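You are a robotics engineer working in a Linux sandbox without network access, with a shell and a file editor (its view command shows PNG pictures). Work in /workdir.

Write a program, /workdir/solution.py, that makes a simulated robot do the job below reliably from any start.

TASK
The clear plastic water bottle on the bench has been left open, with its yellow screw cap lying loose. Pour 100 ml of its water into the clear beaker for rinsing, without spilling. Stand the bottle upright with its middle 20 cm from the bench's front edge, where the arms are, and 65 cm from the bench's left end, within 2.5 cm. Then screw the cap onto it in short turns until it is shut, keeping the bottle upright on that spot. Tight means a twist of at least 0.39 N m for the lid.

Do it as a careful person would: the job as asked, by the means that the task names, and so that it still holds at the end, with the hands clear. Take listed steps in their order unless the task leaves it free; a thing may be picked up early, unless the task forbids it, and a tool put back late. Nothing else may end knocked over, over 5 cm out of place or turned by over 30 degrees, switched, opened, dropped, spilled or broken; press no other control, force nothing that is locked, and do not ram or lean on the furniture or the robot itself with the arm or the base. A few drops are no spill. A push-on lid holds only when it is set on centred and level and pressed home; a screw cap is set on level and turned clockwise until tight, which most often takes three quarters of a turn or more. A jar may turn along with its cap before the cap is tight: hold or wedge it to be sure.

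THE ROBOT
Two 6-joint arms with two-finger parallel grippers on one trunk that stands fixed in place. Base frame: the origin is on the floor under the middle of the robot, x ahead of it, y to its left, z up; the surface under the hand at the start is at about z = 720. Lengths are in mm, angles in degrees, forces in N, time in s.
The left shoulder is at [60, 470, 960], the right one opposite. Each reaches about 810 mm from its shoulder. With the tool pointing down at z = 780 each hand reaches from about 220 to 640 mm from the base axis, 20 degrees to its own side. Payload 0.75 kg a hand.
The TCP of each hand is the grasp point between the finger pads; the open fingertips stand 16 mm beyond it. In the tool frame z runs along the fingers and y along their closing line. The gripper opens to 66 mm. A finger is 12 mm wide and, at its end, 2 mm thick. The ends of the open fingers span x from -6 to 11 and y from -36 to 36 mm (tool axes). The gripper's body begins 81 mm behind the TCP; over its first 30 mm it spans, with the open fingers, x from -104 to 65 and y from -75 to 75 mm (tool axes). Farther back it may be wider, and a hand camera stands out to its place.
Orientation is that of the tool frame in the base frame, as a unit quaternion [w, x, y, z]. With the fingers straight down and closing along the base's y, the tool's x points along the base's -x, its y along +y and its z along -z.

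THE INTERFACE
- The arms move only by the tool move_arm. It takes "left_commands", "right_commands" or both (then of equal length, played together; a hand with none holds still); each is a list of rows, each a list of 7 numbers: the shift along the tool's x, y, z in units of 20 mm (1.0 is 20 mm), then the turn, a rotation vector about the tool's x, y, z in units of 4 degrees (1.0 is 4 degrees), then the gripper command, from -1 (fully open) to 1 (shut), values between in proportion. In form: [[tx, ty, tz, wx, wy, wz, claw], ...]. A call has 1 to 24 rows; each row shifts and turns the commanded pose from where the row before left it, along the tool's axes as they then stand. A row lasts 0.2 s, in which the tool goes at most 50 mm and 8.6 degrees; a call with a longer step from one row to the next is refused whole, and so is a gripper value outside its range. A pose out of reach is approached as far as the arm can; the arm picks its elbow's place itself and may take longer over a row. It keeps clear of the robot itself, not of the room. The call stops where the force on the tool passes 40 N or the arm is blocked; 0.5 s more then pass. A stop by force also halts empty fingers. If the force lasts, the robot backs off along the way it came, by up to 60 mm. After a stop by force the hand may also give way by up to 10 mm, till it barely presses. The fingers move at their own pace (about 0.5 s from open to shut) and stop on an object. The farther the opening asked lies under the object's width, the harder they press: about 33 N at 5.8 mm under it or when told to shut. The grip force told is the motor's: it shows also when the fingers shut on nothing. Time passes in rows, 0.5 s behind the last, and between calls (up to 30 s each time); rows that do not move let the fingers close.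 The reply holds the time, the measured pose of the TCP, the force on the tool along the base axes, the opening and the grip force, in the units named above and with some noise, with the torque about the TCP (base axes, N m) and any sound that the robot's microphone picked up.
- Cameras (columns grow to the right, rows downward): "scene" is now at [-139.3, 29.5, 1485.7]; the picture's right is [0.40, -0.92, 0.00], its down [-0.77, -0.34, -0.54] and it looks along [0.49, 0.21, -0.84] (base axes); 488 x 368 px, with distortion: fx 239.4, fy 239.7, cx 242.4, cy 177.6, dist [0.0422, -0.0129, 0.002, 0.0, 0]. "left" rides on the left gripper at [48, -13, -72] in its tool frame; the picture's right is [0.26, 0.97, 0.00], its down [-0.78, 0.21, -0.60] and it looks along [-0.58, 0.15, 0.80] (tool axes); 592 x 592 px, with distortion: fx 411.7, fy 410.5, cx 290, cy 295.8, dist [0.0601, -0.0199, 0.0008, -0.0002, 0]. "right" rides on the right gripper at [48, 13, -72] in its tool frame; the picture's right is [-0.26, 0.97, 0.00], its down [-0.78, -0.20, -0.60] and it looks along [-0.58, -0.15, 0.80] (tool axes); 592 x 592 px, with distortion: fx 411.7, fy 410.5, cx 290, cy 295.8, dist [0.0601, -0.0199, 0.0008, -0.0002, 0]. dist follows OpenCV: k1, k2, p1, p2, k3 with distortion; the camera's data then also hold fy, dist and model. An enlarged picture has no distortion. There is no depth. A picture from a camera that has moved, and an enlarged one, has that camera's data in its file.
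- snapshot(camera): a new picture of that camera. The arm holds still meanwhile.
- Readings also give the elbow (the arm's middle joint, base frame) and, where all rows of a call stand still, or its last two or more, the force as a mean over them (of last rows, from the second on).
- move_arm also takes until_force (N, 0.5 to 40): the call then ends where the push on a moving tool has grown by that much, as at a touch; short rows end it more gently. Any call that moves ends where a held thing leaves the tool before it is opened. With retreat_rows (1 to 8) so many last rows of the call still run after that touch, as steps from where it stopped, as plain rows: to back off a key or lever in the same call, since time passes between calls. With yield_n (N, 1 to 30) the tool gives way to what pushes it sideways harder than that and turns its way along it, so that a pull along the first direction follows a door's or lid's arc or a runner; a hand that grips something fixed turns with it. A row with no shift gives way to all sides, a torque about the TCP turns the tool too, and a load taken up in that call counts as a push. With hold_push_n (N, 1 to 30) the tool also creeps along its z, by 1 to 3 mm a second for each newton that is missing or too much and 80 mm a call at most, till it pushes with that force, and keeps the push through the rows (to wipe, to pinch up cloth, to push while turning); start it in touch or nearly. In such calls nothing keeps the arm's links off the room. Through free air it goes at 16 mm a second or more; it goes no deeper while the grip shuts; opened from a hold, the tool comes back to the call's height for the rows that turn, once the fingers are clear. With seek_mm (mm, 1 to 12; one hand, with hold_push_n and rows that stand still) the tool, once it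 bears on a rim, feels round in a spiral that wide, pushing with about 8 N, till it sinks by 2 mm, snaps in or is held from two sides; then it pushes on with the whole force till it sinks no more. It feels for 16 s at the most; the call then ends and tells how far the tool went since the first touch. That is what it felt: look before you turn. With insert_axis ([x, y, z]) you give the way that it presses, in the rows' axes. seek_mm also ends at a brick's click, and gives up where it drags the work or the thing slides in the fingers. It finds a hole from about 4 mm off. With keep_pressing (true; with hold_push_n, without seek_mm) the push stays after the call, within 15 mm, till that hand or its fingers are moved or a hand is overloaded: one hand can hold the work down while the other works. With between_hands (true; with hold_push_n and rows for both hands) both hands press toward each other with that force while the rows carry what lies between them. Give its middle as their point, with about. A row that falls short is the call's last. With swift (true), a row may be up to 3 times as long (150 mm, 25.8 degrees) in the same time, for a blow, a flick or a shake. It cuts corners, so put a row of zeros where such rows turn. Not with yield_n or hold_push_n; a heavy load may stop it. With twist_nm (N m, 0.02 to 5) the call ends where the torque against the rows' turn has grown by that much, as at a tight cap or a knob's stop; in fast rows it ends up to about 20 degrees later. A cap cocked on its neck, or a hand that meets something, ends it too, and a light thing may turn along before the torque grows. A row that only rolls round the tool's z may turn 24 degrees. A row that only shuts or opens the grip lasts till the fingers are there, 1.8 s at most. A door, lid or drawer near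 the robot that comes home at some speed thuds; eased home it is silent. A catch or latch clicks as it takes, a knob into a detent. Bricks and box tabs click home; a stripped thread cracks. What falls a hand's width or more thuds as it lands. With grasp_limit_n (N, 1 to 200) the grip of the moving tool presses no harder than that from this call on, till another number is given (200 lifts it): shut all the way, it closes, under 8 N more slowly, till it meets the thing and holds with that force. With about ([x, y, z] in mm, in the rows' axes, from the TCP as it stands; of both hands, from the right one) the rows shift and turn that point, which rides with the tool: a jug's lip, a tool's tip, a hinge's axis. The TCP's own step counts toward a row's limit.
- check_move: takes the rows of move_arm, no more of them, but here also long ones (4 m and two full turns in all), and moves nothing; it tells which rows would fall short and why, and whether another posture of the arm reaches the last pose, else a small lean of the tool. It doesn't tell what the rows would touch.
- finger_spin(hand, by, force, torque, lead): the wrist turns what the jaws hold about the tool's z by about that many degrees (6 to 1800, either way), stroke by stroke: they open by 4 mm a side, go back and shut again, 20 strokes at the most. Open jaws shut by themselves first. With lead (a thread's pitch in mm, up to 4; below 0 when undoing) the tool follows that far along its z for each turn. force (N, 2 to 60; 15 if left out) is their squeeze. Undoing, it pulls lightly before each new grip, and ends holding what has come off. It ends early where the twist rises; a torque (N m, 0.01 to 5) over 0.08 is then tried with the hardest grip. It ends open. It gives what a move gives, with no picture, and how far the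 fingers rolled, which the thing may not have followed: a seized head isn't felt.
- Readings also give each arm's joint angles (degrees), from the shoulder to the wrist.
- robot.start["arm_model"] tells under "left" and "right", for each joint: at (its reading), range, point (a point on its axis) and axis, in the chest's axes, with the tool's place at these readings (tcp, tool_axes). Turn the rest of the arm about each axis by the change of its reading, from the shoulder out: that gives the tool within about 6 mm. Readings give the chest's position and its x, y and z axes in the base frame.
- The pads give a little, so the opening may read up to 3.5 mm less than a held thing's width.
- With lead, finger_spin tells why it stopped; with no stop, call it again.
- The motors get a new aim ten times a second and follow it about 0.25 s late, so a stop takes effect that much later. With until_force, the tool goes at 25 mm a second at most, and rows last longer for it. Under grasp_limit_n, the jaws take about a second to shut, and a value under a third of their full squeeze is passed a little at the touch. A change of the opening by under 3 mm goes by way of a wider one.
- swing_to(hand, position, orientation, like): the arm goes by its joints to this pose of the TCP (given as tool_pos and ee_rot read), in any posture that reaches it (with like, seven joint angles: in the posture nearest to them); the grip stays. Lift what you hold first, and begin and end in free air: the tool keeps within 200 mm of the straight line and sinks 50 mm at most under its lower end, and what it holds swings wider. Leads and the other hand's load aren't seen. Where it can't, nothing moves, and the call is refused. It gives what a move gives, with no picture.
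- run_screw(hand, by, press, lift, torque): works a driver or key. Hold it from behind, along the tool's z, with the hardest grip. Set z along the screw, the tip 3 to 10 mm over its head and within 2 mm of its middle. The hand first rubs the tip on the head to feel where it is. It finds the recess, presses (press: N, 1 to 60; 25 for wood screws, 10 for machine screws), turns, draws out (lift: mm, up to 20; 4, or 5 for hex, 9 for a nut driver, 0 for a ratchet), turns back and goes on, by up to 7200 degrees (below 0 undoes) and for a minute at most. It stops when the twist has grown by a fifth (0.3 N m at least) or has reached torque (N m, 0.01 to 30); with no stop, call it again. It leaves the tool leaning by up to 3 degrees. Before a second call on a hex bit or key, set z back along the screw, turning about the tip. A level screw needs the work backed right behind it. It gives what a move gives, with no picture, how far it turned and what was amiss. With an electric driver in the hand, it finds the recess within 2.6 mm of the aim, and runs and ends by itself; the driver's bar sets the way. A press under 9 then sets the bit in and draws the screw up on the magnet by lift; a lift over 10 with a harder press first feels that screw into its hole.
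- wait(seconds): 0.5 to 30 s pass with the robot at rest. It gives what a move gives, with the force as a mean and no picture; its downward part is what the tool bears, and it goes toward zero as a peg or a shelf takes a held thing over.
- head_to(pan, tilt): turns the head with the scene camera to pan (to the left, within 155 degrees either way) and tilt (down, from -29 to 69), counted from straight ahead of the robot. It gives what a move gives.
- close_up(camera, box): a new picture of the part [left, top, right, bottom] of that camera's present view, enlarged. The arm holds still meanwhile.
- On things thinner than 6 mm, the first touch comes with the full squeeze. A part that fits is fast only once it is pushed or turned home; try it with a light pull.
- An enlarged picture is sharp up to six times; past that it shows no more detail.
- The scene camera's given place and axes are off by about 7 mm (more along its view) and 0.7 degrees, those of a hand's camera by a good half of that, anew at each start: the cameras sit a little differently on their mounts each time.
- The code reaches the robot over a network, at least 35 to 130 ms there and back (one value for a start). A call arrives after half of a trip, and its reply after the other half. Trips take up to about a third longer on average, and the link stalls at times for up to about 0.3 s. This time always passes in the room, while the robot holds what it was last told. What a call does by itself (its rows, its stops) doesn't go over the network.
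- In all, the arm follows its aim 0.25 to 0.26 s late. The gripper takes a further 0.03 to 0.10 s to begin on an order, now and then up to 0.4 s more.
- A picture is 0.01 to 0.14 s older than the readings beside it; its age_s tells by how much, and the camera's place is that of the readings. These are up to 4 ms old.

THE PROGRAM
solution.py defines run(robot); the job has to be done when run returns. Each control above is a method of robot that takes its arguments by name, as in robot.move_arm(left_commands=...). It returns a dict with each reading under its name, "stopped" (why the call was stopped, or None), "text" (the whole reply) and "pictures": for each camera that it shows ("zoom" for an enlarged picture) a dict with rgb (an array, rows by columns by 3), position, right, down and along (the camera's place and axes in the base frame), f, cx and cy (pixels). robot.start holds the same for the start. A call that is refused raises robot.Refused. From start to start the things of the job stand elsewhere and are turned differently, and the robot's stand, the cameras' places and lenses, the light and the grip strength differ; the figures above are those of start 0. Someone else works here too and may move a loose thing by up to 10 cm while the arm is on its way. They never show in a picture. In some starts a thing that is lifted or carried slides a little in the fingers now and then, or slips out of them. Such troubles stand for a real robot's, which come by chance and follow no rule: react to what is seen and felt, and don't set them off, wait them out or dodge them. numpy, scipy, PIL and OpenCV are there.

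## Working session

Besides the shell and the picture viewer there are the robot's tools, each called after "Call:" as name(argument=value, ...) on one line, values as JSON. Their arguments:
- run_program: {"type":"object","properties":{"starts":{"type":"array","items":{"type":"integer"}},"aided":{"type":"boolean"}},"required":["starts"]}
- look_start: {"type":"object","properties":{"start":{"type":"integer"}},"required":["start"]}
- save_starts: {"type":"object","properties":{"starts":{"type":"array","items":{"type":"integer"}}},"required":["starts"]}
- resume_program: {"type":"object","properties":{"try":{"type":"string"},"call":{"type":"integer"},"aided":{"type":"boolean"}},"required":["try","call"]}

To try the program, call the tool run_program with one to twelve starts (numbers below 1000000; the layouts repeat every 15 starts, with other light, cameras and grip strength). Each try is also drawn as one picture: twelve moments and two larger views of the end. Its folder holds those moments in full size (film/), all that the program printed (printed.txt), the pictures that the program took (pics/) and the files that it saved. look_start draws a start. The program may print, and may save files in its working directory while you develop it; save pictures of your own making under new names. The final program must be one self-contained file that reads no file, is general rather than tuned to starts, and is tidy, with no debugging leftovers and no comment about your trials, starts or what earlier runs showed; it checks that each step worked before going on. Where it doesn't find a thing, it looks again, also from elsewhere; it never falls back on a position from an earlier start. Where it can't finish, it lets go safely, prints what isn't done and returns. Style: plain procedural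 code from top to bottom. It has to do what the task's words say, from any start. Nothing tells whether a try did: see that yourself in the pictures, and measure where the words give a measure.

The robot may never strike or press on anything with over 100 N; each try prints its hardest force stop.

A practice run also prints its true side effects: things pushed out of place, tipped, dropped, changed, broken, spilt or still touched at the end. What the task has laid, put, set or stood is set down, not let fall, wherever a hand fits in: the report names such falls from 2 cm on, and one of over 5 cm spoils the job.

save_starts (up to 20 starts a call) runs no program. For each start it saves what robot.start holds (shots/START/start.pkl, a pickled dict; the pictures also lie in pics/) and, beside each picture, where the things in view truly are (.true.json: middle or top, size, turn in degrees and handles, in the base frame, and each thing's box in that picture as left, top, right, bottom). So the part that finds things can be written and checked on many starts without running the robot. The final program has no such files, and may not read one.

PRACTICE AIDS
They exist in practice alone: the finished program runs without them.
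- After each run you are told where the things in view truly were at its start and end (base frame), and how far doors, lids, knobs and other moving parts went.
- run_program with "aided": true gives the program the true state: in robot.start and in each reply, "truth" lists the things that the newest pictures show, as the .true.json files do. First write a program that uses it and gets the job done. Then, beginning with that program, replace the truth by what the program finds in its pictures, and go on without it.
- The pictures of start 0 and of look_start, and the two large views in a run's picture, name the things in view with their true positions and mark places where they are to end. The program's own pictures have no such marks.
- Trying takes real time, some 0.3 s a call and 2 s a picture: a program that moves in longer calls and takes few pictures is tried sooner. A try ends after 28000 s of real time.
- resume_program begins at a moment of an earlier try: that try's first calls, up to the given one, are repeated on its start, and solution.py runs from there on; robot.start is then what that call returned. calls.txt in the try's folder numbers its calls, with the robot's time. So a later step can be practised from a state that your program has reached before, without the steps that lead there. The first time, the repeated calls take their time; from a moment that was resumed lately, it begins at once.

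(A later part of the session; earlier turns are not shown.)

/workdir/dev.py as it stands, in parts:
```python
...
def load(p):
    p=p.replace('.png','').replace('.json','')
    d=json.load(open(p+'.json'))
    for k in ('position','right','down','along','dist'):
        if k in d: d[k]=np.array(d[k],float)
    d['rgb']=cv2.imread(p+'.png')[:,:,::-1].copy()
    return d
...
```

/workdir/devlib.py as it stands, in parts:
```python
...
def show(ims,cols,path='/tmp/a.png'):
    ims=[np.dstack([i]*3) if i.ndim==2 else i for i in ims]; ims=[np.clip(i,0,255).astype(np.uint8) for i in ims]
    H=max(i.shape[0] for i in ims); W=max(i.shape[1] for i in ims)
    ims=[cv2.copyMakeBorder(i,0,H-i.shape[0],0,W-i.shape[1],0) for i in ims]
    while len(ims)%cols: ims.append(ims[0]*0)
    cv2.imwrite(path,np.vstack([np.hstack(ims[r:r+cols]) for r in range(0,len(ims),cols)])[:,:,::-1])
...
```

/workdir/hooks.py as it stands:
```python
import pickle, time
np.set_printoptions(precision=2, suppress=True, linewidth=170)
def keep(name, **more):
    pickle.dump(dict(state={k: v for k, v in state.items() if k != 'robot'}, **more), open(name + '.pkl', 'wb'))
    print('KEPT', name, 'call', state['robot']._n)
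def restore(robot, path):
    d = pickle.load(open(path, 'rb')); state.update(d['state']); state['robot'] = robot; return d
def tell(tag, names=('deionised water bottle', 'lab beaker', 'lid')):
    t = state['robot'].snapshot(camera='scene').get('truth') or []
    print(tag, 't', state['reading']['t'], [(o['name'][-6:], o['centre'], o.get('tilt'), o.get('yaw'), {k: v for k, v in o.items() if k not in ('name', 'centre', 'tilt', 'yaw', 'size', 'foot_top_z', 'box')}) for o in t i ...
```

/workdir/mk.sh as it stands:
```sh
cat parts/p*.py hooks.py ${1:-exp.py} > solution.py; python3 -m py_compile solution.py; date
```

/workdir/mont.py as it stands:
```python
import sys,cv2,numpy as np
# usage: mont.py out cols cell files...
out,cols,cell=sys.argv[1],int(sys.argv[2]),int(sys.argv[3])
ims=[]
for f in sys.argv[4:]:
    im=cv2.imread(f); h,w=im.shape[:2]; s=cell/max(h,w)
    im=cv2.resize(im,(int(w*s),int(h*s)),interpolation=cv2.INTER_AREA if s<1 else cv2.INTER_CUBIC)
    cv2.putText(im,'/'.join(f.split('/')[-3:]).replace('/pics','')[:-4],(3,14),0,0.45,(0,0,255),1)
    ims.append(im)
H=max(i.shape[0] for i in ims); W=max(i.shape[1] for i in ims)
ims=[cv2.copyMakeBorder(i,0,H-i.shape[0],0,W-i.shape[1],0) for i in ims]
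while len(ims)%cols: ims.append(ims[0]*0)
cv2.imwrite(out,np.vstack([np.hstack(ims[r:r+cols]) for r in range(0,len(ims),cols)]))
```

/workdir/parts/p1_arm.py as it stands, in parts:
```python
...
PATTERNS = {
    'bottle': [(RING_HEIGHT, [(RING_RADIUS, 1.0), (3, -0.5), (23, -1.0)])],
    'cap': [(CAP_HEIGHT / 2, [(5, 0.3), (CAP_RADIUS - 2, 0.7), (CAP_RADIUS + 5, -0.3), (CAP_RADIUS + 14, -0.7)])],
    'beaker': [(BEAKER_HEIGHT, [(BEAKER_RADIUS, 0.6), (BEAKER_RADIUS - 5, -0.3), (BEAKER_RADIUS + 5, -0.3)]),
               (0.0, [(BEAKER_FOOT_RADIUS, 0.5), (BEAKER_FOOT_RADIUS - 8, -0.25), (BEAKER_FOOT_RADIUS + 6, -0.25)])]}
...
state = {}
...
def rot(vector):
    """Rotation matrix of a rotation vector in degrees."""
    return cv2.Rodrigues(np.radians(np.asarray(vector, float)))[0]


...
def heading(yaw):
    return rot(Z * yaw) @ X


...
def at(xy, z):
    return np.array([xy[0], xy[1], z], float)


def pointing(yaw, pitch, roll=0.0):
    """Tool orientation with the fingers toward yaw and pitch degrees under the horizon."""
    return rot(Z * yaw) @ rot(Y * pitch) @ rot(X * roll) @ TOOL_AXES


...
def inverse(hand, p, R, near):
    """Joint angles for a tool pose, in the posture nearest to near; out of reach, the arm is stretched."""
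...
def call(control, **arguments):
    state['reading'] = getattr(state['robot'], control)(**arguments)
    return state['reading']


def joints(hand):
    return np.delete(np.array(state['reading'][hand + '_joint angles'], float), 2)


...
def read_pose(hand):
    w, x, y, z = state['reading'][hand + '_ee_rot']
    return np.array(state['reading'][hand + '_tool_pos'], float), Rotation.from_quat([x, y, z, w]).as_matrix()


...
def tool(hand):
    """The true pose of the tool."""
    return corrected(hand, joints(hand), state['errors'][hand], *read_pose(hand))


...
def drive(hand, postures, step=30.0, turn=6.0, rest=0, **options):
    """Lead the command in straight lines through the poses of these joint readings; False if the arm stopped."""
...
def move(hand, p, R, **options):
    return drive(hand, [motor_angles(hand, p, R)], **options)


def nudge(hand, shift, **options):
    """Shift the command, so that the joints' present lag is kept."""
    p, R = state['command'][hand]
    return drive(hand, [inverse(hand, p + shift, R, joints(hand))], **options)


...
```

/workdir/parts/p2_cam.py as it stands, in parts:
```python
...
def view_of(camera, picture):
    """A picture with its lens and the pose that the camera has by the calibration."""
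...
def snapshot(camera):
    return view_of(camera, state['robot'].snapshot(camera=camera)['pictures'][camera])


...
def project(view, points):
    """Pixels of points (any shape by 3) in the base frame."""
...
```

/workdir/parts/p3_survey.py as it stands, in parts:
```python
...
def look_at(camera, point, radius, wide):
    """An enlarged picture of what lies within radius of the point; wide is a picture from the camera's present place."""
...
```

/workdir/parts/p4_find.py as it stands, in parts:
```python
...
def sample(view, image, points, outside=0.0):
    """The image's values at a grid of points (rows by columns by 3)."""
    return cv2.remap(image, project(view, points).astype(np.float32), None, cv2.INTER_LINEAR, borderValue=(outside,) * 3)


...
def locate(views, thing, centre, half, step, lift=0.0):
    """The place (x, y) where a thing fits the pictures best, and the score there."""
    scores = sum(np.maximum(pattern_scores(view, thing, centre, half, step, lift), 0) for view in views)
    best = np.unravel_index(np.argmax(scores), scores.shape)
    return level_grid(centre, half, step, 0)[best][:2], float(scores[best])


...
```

```bash
cd /workdir && ls runs/008_start0/pics/*zoom.png | xargs -n1 basename | tr '\n' ' '; cat runs/008_start0/printed.txt | cut -c1-150 | head -8; f=($(ls runs/008_start0/pics/*zoom.png)); l=""; for i in 1 4 7 10 13 16 19 22 25 28; do l="$l ${f[$i]}"; done; python3 mont.py /tmp/a.png 4 420 $l
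```

```text
125_zoom.png 129_zoom.png 130_zoom.png 132_zoom.png 135_zoom.png 136_zoom.png 138_zoom.png 141_zoom.png 142_zoom.png 144_zoom.png 147_zoom.png 148_zoom.png 150_zoom.png 153_zoom.png 154_zoom.png 156_zoom.png 159_zoom.png 160_zoom.png 162_zoom.png 165_zoom.png 166_zoom.png 168_zoom.png 171_zoom.png 172_zoom.png 174_zoom.png 177_zoom.png 178_zoom.png 180_zoom.png 183_zoom.png 184_zoom.png settle right 11 [0.6 0.1 2.8] [ 0.3 -0.2  0.2]
84 84.55511089320407 [484.95 -46.29 832.7 ] [486.13 -47.27 840.49] [2.7, 5.06, -5.24] [0.04, 0.45, 0.04]
tilt t 167.0 [('bottle', [491.0, -57.0, 831.0], 83, -153.0, {}), ('beaker', [441.0, 45.0, 767.0], 0, -8.0, {}), ('lid', [290.0, 100.0, 726.0], 0, -90.
86 87.38690564737303 [486.04 -49.16 834.45] [486.25 -47.52 843.65] [5.41, 9.93, -14.95] [0.17, -0.13, -0.08]
tilt t 173.5 [('bottle', [493.0, -60.0, 833.0], 85, -154.0, {}), ('beaker', [441.0, 45.0, 767.0], 0, -8.0, {}), ('lid', [290.0, 100.0, 726.0], 0, -90.
87 88.32570820303494 [486.56 -47.73 843.9 ] [486.29 -47.61 845.24] [4.7, 9.37, -14.04] [0.19, -0.09, -0.14]
tilt t 179.7 [('bottle', [493.0, -58.0, 843.0], 86, -154.0, {}), ('beaker', [441.0, 45.0, 767.0], 0, -8.0, {}), ('lid', [290.0, 100.0, 726.0], 0, -90.
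88 89.2125575939919 [486.57 -47.99 846.92] [486.32 -47.67 846.82] [5.92, 8.95, -14.13] [0.1, -0.05, 0.05]
```

View /tmp/a.png

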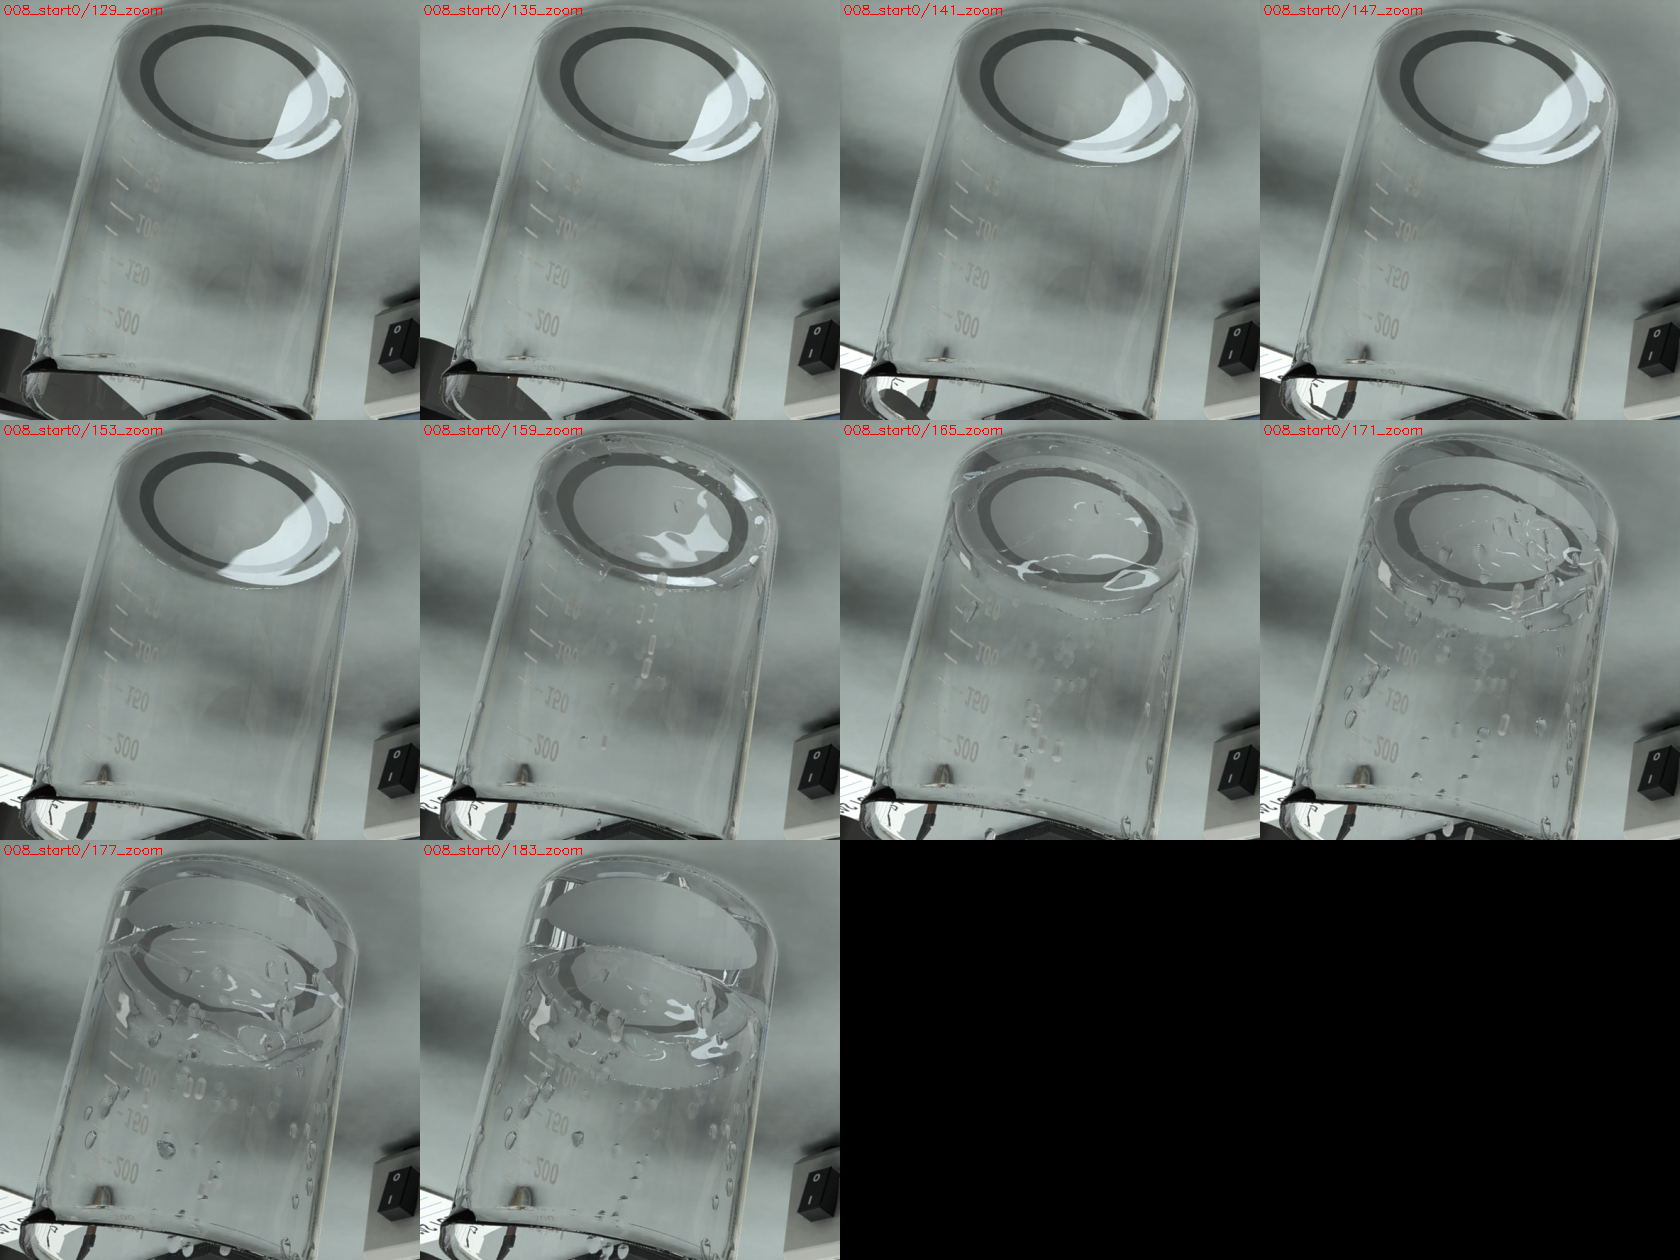

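```bash
cd /workdir && python3 - <<'EOF'
import cv2,numpy as np
r='runs/008_start0/pics/%s_zoom.png'
a=[cv2.imread(r%n)[::-1,::-1] for n in ('165','183','180')]
b=cv2.imread(r%'184'); b=cv2.resize(b,None,fx=a[0].shape[1]/b.shape[1],fy=a[0].shape[1]/b.shape[1]); print(a[0].shape,b.shape)
b=cv2.copyMakeBorder(b,0,a[0].shape[0]-b.shape[0],0,0,0)
cv2.imwrite('/tmp/a.png',np.vstack([np.hstack(a[:2]),np.hstack([a[2],b])]))
EOF
```

```text
(592, 592, 3) (451, 592, 3)
```

View /tmp/a.png

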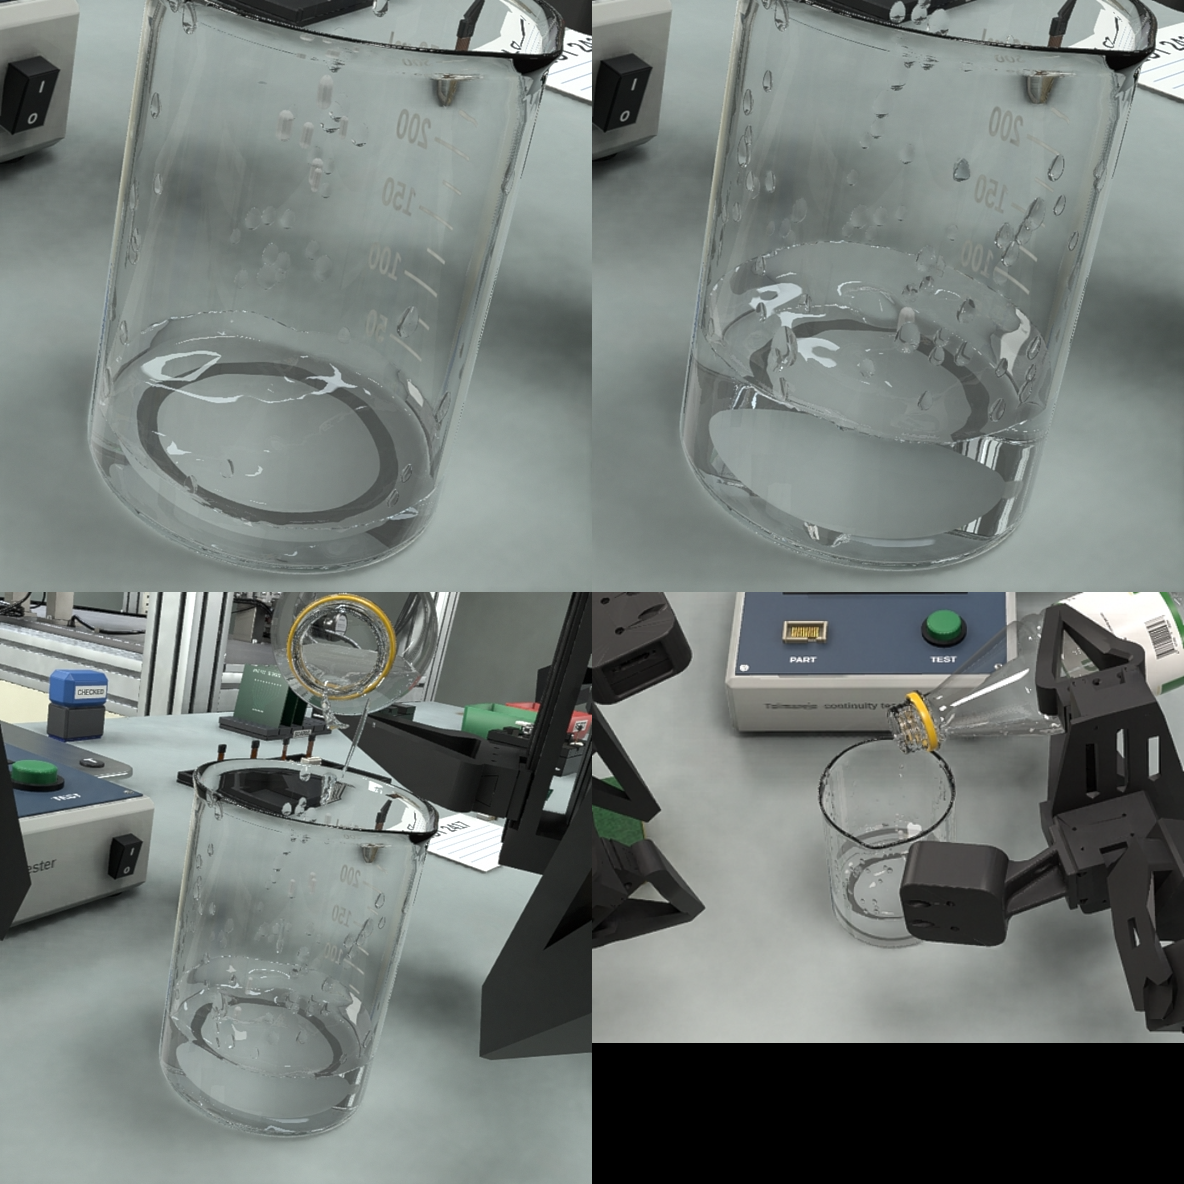

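```bash
cd /workdir && python3 - <<'EOF'
import cv2,numpy as np
r='runs/008_start0/pics/%s_zoom.png'
a=[cv2.resize(cv2.imread(r%n)[::-1,::-1][0:400,150:500],None,fx=1.5,fy=1.5,interpolation=cv2.INTER_CUBIC) for n in ('150','156','162','168','174','180')]
cv2.imwrite('/tmp/a.png',np.vstack([np.hstack(a[:3]),np.hstack(a[3:])]))
EOF
ls runs/008_start0/film
```

```text
00_147s.png
01_155s.png
02_167s.png
03_174s.png
04_180s.png
05_186s.png
06_192s.png
07_198s.png
08_205s.png
09_217s.png
10_224s.png
11_224s.png
```

View /tmp/a.png

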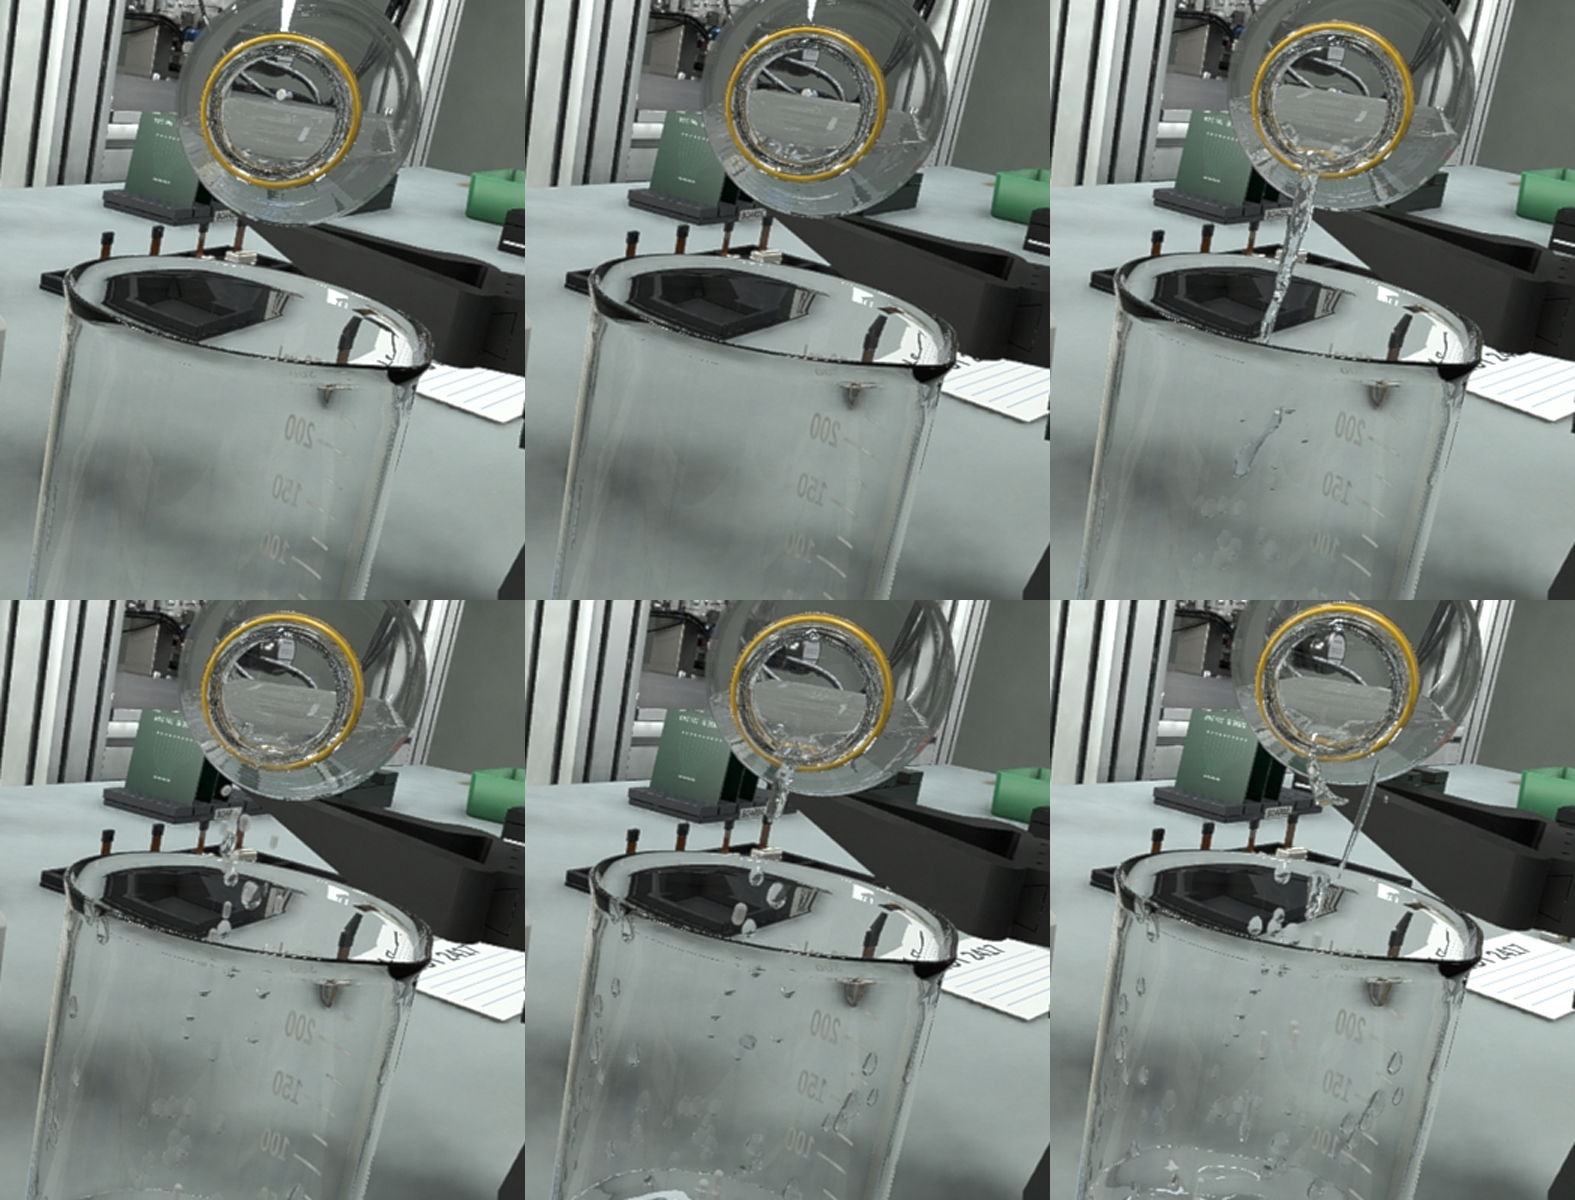

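View /workdir/runs/008_start0/film.png

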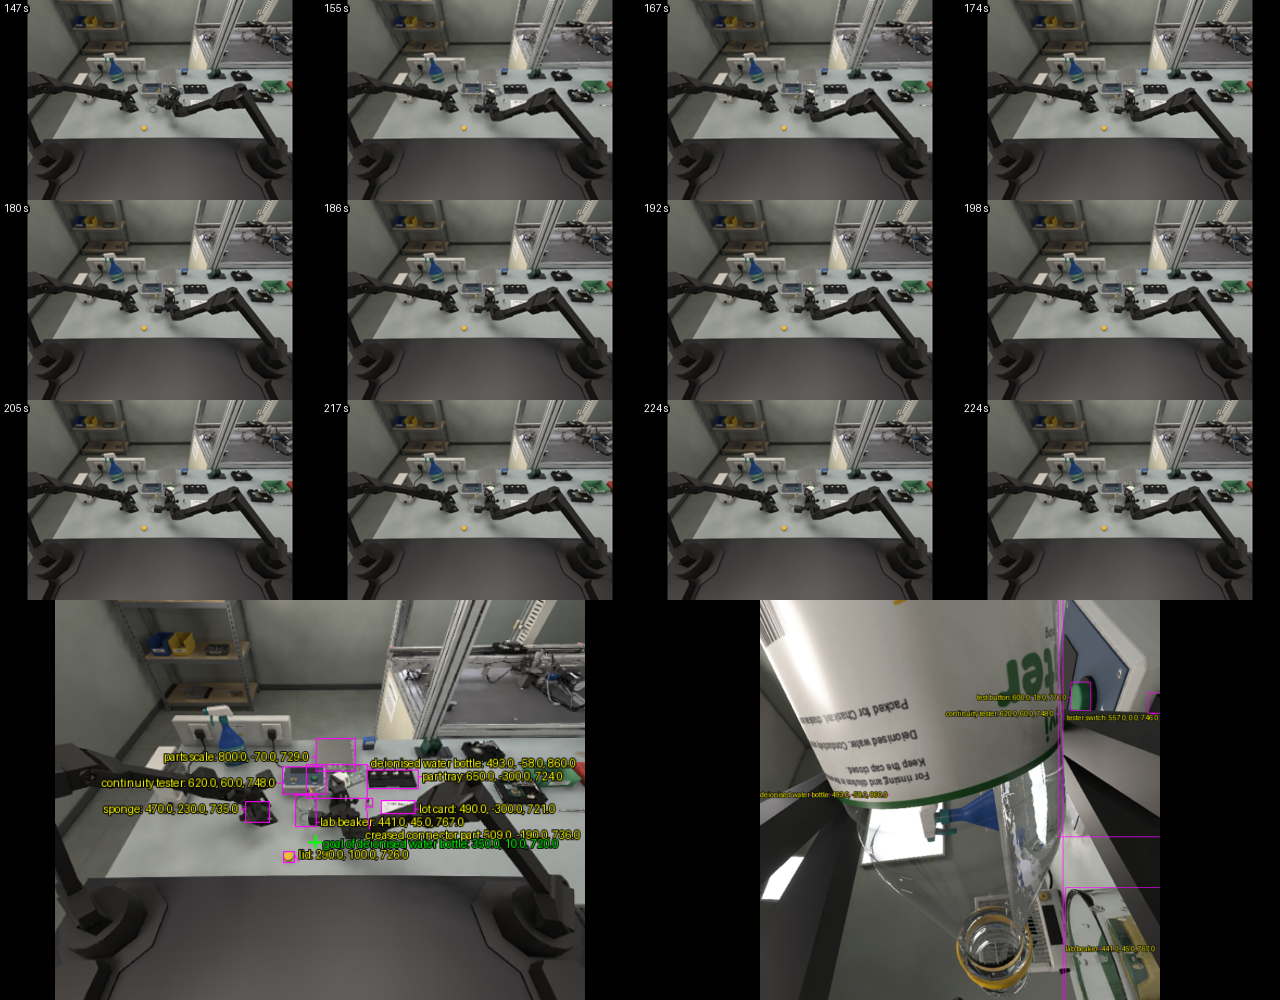

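```bash
cd /workdir
cat >> devlib.py <<'EOF'
def load_state(path):
    d=pickle.load(open(path,'rb')); state.update(d['state']); return d
def pic(path,camera):
    j=json.load(open(path[:-4]+'.json')); j['rgb']=cv2.imread(path)[:,:,::-1]; return view_of(camera,j)
EOF
cat runs/008_start0/pics/129_zoom.json; cat > t10.py <<'EOF'
from devlib import *
d=load_state('runs/006_start0/tilted.pkl'); b=d['beaker']; print(b)
r='runs/008_start0/pics/%d_zoom.png'
v=pic(r%153,'left'); w=pic(r%150,'left'); print(v['p'],v['K'])
c,s=locate([w],'beaker',b,15,0.3); print(c,s)
for h in (0,1,2,3):
    PATTERNS['beaker']=[(h,PATTERNS['beaker'][-1][1])]
    print(h,locate([v],'beaker',b,15,0.2))
a=np.radians(np.arange(0,360,3.)); C=np.c_[np.cos(a),np.sin(a),0*a]
im=cv2.resize(w['rgb'],None,fx=2,fy=2,interpolation=cv2.INTER_CUBIC)
for rr,z in ((34.5,94.3),(24.4,0),(33,3)):
    for u in project(w,at(c,720+z)+rr*C): cv2.circle(im,tuple(np.round(u*2+.5).astype(int)),1,(255,0,0),-1)
show([im[::-1,::-1]],1)
EOF
python3 t10.py
```

```text
{"position": [347.1, 219.4, 863.3], "right": [0.8261, 0.5485, -0.1298], "down": [0.2869, -0.2108, 0.9345], "along": [0.4851, -0.8092, -0.3314], "f": 1206.8, "cx": 395.9, "cy": 520.6, "age_s": 0.051}[444.5  42. ]
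[350.96 220.93 864.19] [[1206.8    0.   395.9]
 [   0.  1206.8  520.6]
 [   0.     0.     1. ]]
[446.6  41.7] 0.46690288186073303
0 (array([446.3,  41.8]), 0.3498683571815491)
1 (array([445.7,  43. ]), 0.34581106901168823)
2 (array([444.7,  44.2]), 0.3407653272151947)
3 (array([443.9,  45.2]), 0.33681559562683105)
```

View /tmp/a.png

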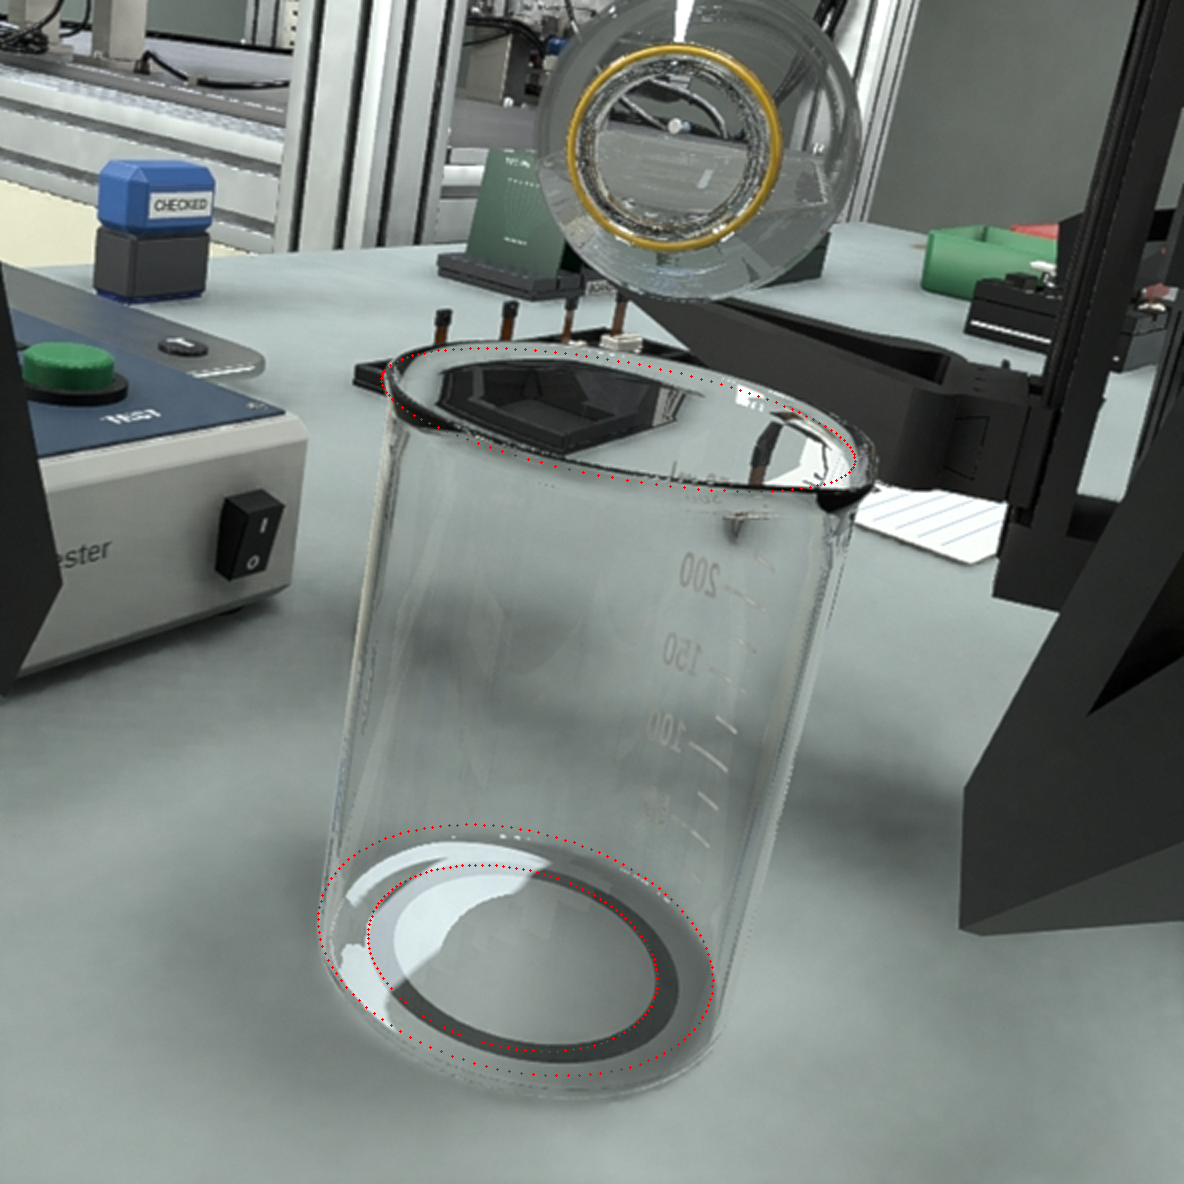

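```bash
cd /workdir && tail -n 2 runs/008_start0/calls.txt && cat >> hooks.py <<'EOF'
import os
_view_of = view_of
def view_of(camera, picture):
    v = _view_of(camera, picture)
    if state.get('saving', True) and np.any(state['mounts'][camera]):
        os.makedirs('views', exist_ok=True)
        ok, png = cv2.imencode('.png', v['rgb'])
        pickle.dump({**v, 'rgb': png}, open('views/%03d_%s.pkl' % (state['robot']._n, camera), 'wb'))
    return v
EOF
cat >> devlib.py <<'EOF'
def lv(path):
    v=pickle.load(open(path,'rb')); v['rgb']=cv2.imdecode(v['rgb'],1); return v
def lvs(run,cam=''):
    return {int(os.path.basename(f)[:3]):lv(f) for f in sorted(glob.glob(f'/workdir/runs/{run}*/views/*{cam}.pkl'))}
EOF
cat > exp.py <<'EOF'


def run(robot):
    d = restore(robot, '/workdir/runs/006_start0/tilted.pkl')
    beaker, yaw, pitch = d['beaker'], d['yaw'], d['pitch']
    state['reading'] = robot.start; state['command']['right'] = read_pose('right')
    wide = snapshot('left')
    p, R = state['command']['right']
    drive('right', [inverse('right', p + 10 * Z, rot(12 * heading(yaw)) @ R, joints('right'))], turn=3)
    for i in range(3):
        look_at('left', at(beaker, 750), 50, wide)
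        call('wait', seconds=1.5)
    nudge('right', 60 * Z - 60 * heading(yaw + 90), step=10)
    for e in (8, 15, 22, 30, 45, 60):
        R = pointing(yaw - 90, min(e + 30, 85))
        cam = at(beaker, 750) + 210 * (np.cos(np.radians(e)) * heading(yaw + 90) + np.sin(np.radians(e)) * Z)
        p = cam - R @ [48, -13, -72]
        move('left', p, R, rest=2); print(e, p, tool('left')[0], joints('left'))
        wide = snapshot('left')
        look_at('left', at(beaker, 750), 50, wide)
    look_at('scene', at(beaker, 750), 50, state['wide'])
EOF
./mk.sh
```

```text
162 223.7 s close_up
163 223.9 s close_up
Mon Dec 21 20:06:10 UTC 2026
```

Call:
resume_program(try="008_start0", call=163)

```text
start 0: the program ran to its end; ended at 246 s after 28 calls; force stops 0; side effects: water bottle tipped; water bottle is still touched; picture: runs/009_start0/film.png
truly, at the start (base frame, mm): deionised water bottle middle [360.0, -56.0, 826.0], turned -82.0 degrees; lab beaker middle [441.0, 45.0, 767.0], turned -8.0 degrees; bench top top [510.0, -320.0, 720.0], turned -90.0 degrees; lid middle [290.0, 100.0, 726.0], turned -90.0 degrees; creased connector part middle [509.0, -190.0, 736.0], turned -105.0 degrees; lot card middle [490.0, -300.0, 721.0], turned -95.0 degrees; tester switch middle [557.0, 0.0, 746.0], turned to -12.0 degrees (shut -12.0, open 12.0); sponge middle [470.0, 230.0, 735.0]; test button middle [600.0, 18.0, 776.0], slid to -0.0 (shut 0.0, open 3.0); connector part middle [504.0, -385.0, 736.0], turned -98.0 degrees; tester socket contacts middle [598.0, 100.0, 773.0], slid to -0.0 (shut 0.0, open 2.0)
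truly, at the end (base frame, mm): deionised water bottle middle [517.0, -112.0, 924.0], turned -153.0 degrees; lab beaker middle [441.0, 45.0, 767.0], turned -8.0 degrees; bench top top [510.0, -320.0, 720.0], turned -90.0 degrees; sponge middle [470.0, 230.0, 735.0]; tester switch middle [557.0, 0.0, 746.0], turned to -12.0 degrees (shut -12.0, open 12.0); lid middle [290.0, 100.0, 726.0], turned -90.0 degrees; test button middle [600.0, 18.0, 776.0], slid to -0.0 (shut 0.0, open 3.0); creased connector part middle [509.0, -190.0, 736.0], turned -105.0 degrees; continuity tester middle [620.0, 60.0, 748.0], turned -90.0 degrees; parts scale tare button middle [714.0, -125.0, 739.0], slid to -0.0 (shut 0.0, open 2.0); connector part middle [673.0, -230.0, 739.0], turned -87.0 degrees; lot card middle [490.0, -300.0, 721.0], turned -95.0 degrees; connector part middle [673.0, -277.0, 739.0], turned -93.0 degrees; part tray middle [650.0, -300.0, 724.0], turned -90.0 degrees; connector part middle [673.0, -324.0, 739.0], turned -82.0 degrees; connector part middle [504.0, -385.0, 736.0], turned -98.0 degrees
truly, parts that move: tester switch turns from -12 (shut) to 12 (open) degrees: -12 at the start, -12 to -12 on the way, -12 at the end; test button slides from 0 (shut) to 3 (open) mm: -0 at the start, -0 to -0 on the way, -0 at the end; tester socket contacts slides from 0 (shut) to 2 (open) mm: -0 at the start, -0 to -0 on the way, -0 at the end; parts scale tare button slides from 0 (shut) to 2 (open) mm: -0 at the start, -0 to -0 on the way, -0 at the end
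8 [404.86 157.76 772.72] [406.2  154.92 778.4 ] [  32.2   33.5  124.2  129.2   36.4 -159.9]
15 [406.42 154.43 787.38] [401.06 157.5  776.1 ] [  33.6   31.   122.1  114.4   26.3 -143.3]
22 [408.71 149.5  801.48] [403.16 152.84 789.82] [  35.5   28.   117.6   81.5   19.5 -108.5]
30 [412.2  142.02 816.65] [408.35 146.25 803.87] [ 37.7  26.9 110.7  37.7  22.8 -63.2]
45 [421.   123.16 841.37] [422.12 124.2  845.17] [ 41.6  29.1  92.3   6.9  46.3 -30.6]
60 [434.77  93.63 864.32] [434.76  95.02 866.93] [ 44.6  37.7  70.9   0.1  67.8 -22.6]
```

```bash
cd /workdir && cat > t10.py <<'EOF'
from devlib import *
V=lvs('009'); print(list(V))
z=[v for v in V.values() if v['K'][0,0]>500]
show([cv2.resize(v['rgb'][::-1,::-1],(560,560)) for v in z[:9]],3)
EOF
python3 t10.py
```

```text
[2, 4, 6, 8, 12, 13, 15, 16, 18, 19, 21, 22, 24, 25, 27, 28, 29]
```

View /tmp/a.png

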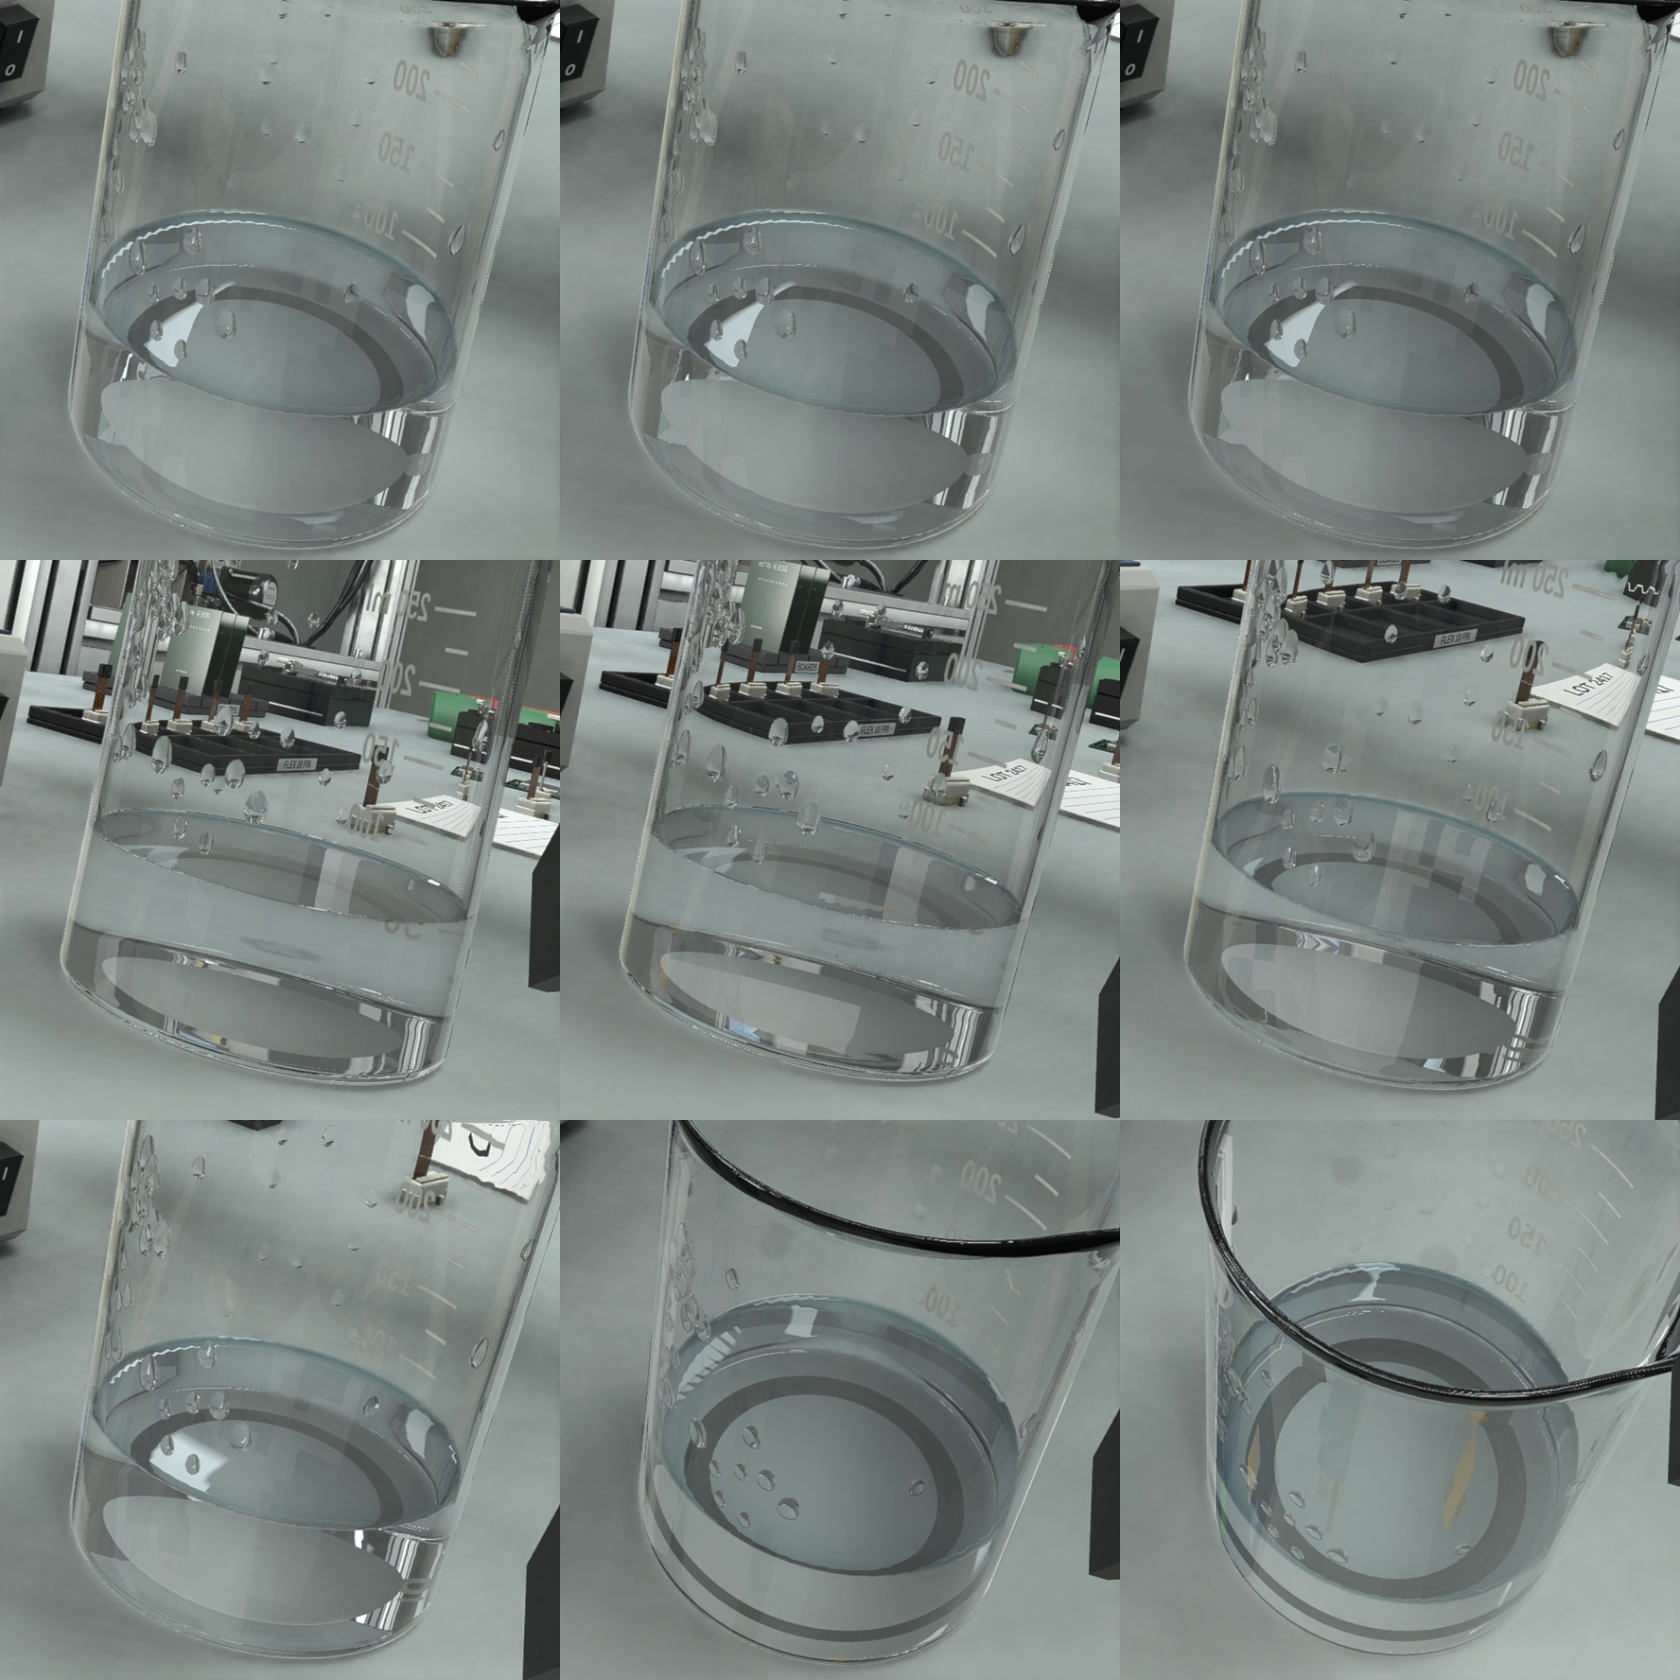

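```bash
cd /workdir && cat > t10.py <<'EOF'
from devlib import *
V=lvs('009'); z=[v for v in V.values() if v['K'][0,0]>500]
def tint(v):
    f=np.log(cv2.GaussianBlur(v['rgb'].astype(np.float32),(0,0),1.5)+5); return f[...,2]-f[...,0]
show([cv2.resize(128+(tint(v)-np.median(tint(v)))[::-1,::-1]*800,(420,420)) for v in z[2:10]],4)
a=np.radians(np.arange(0,360,3.)); C=np.c_[np.cos(a),np.sin(a),0*a]
from scipy.optimize import minimize
def sc(x,vs):
    s=0
    for v in vs:
        t=v.setdefault('t',tint(v))
        for d,w in ((-1.5,1),(-.7,1),(.7,-1),(1.5,-1)):
            s+=w*sample(v,t,(x[:3]+(x[3]+d)*C)[None]).mean()
    return -s
for vs in ([z[2]],[z[6]],[z[7]],[z[8]],z[4:9]):
    r=minimize(sc,[445,42,750,33],args=(vs,),method='Nelder-Mead',options=dict(initial_simplex=np.array([445,42,750,33.])+np.vstack([np.zeros(4),np.eye(4)*1.5]))); print(r.x,r.fun)
EOF
python3 t10.py
```

```text
[444.63  41.67 751.81  32.42] -0.01178014650940895
[444.69  41.79 751.41  33.27] -0.018455326557159424
[442.55  46.49 750.44  31.83] -0.11791723966598511
[443.3   44.54 749.9   33.03] -0.10897305607795715
[443.99  43.21 746.8   32.79] -0.47570475935935974
```

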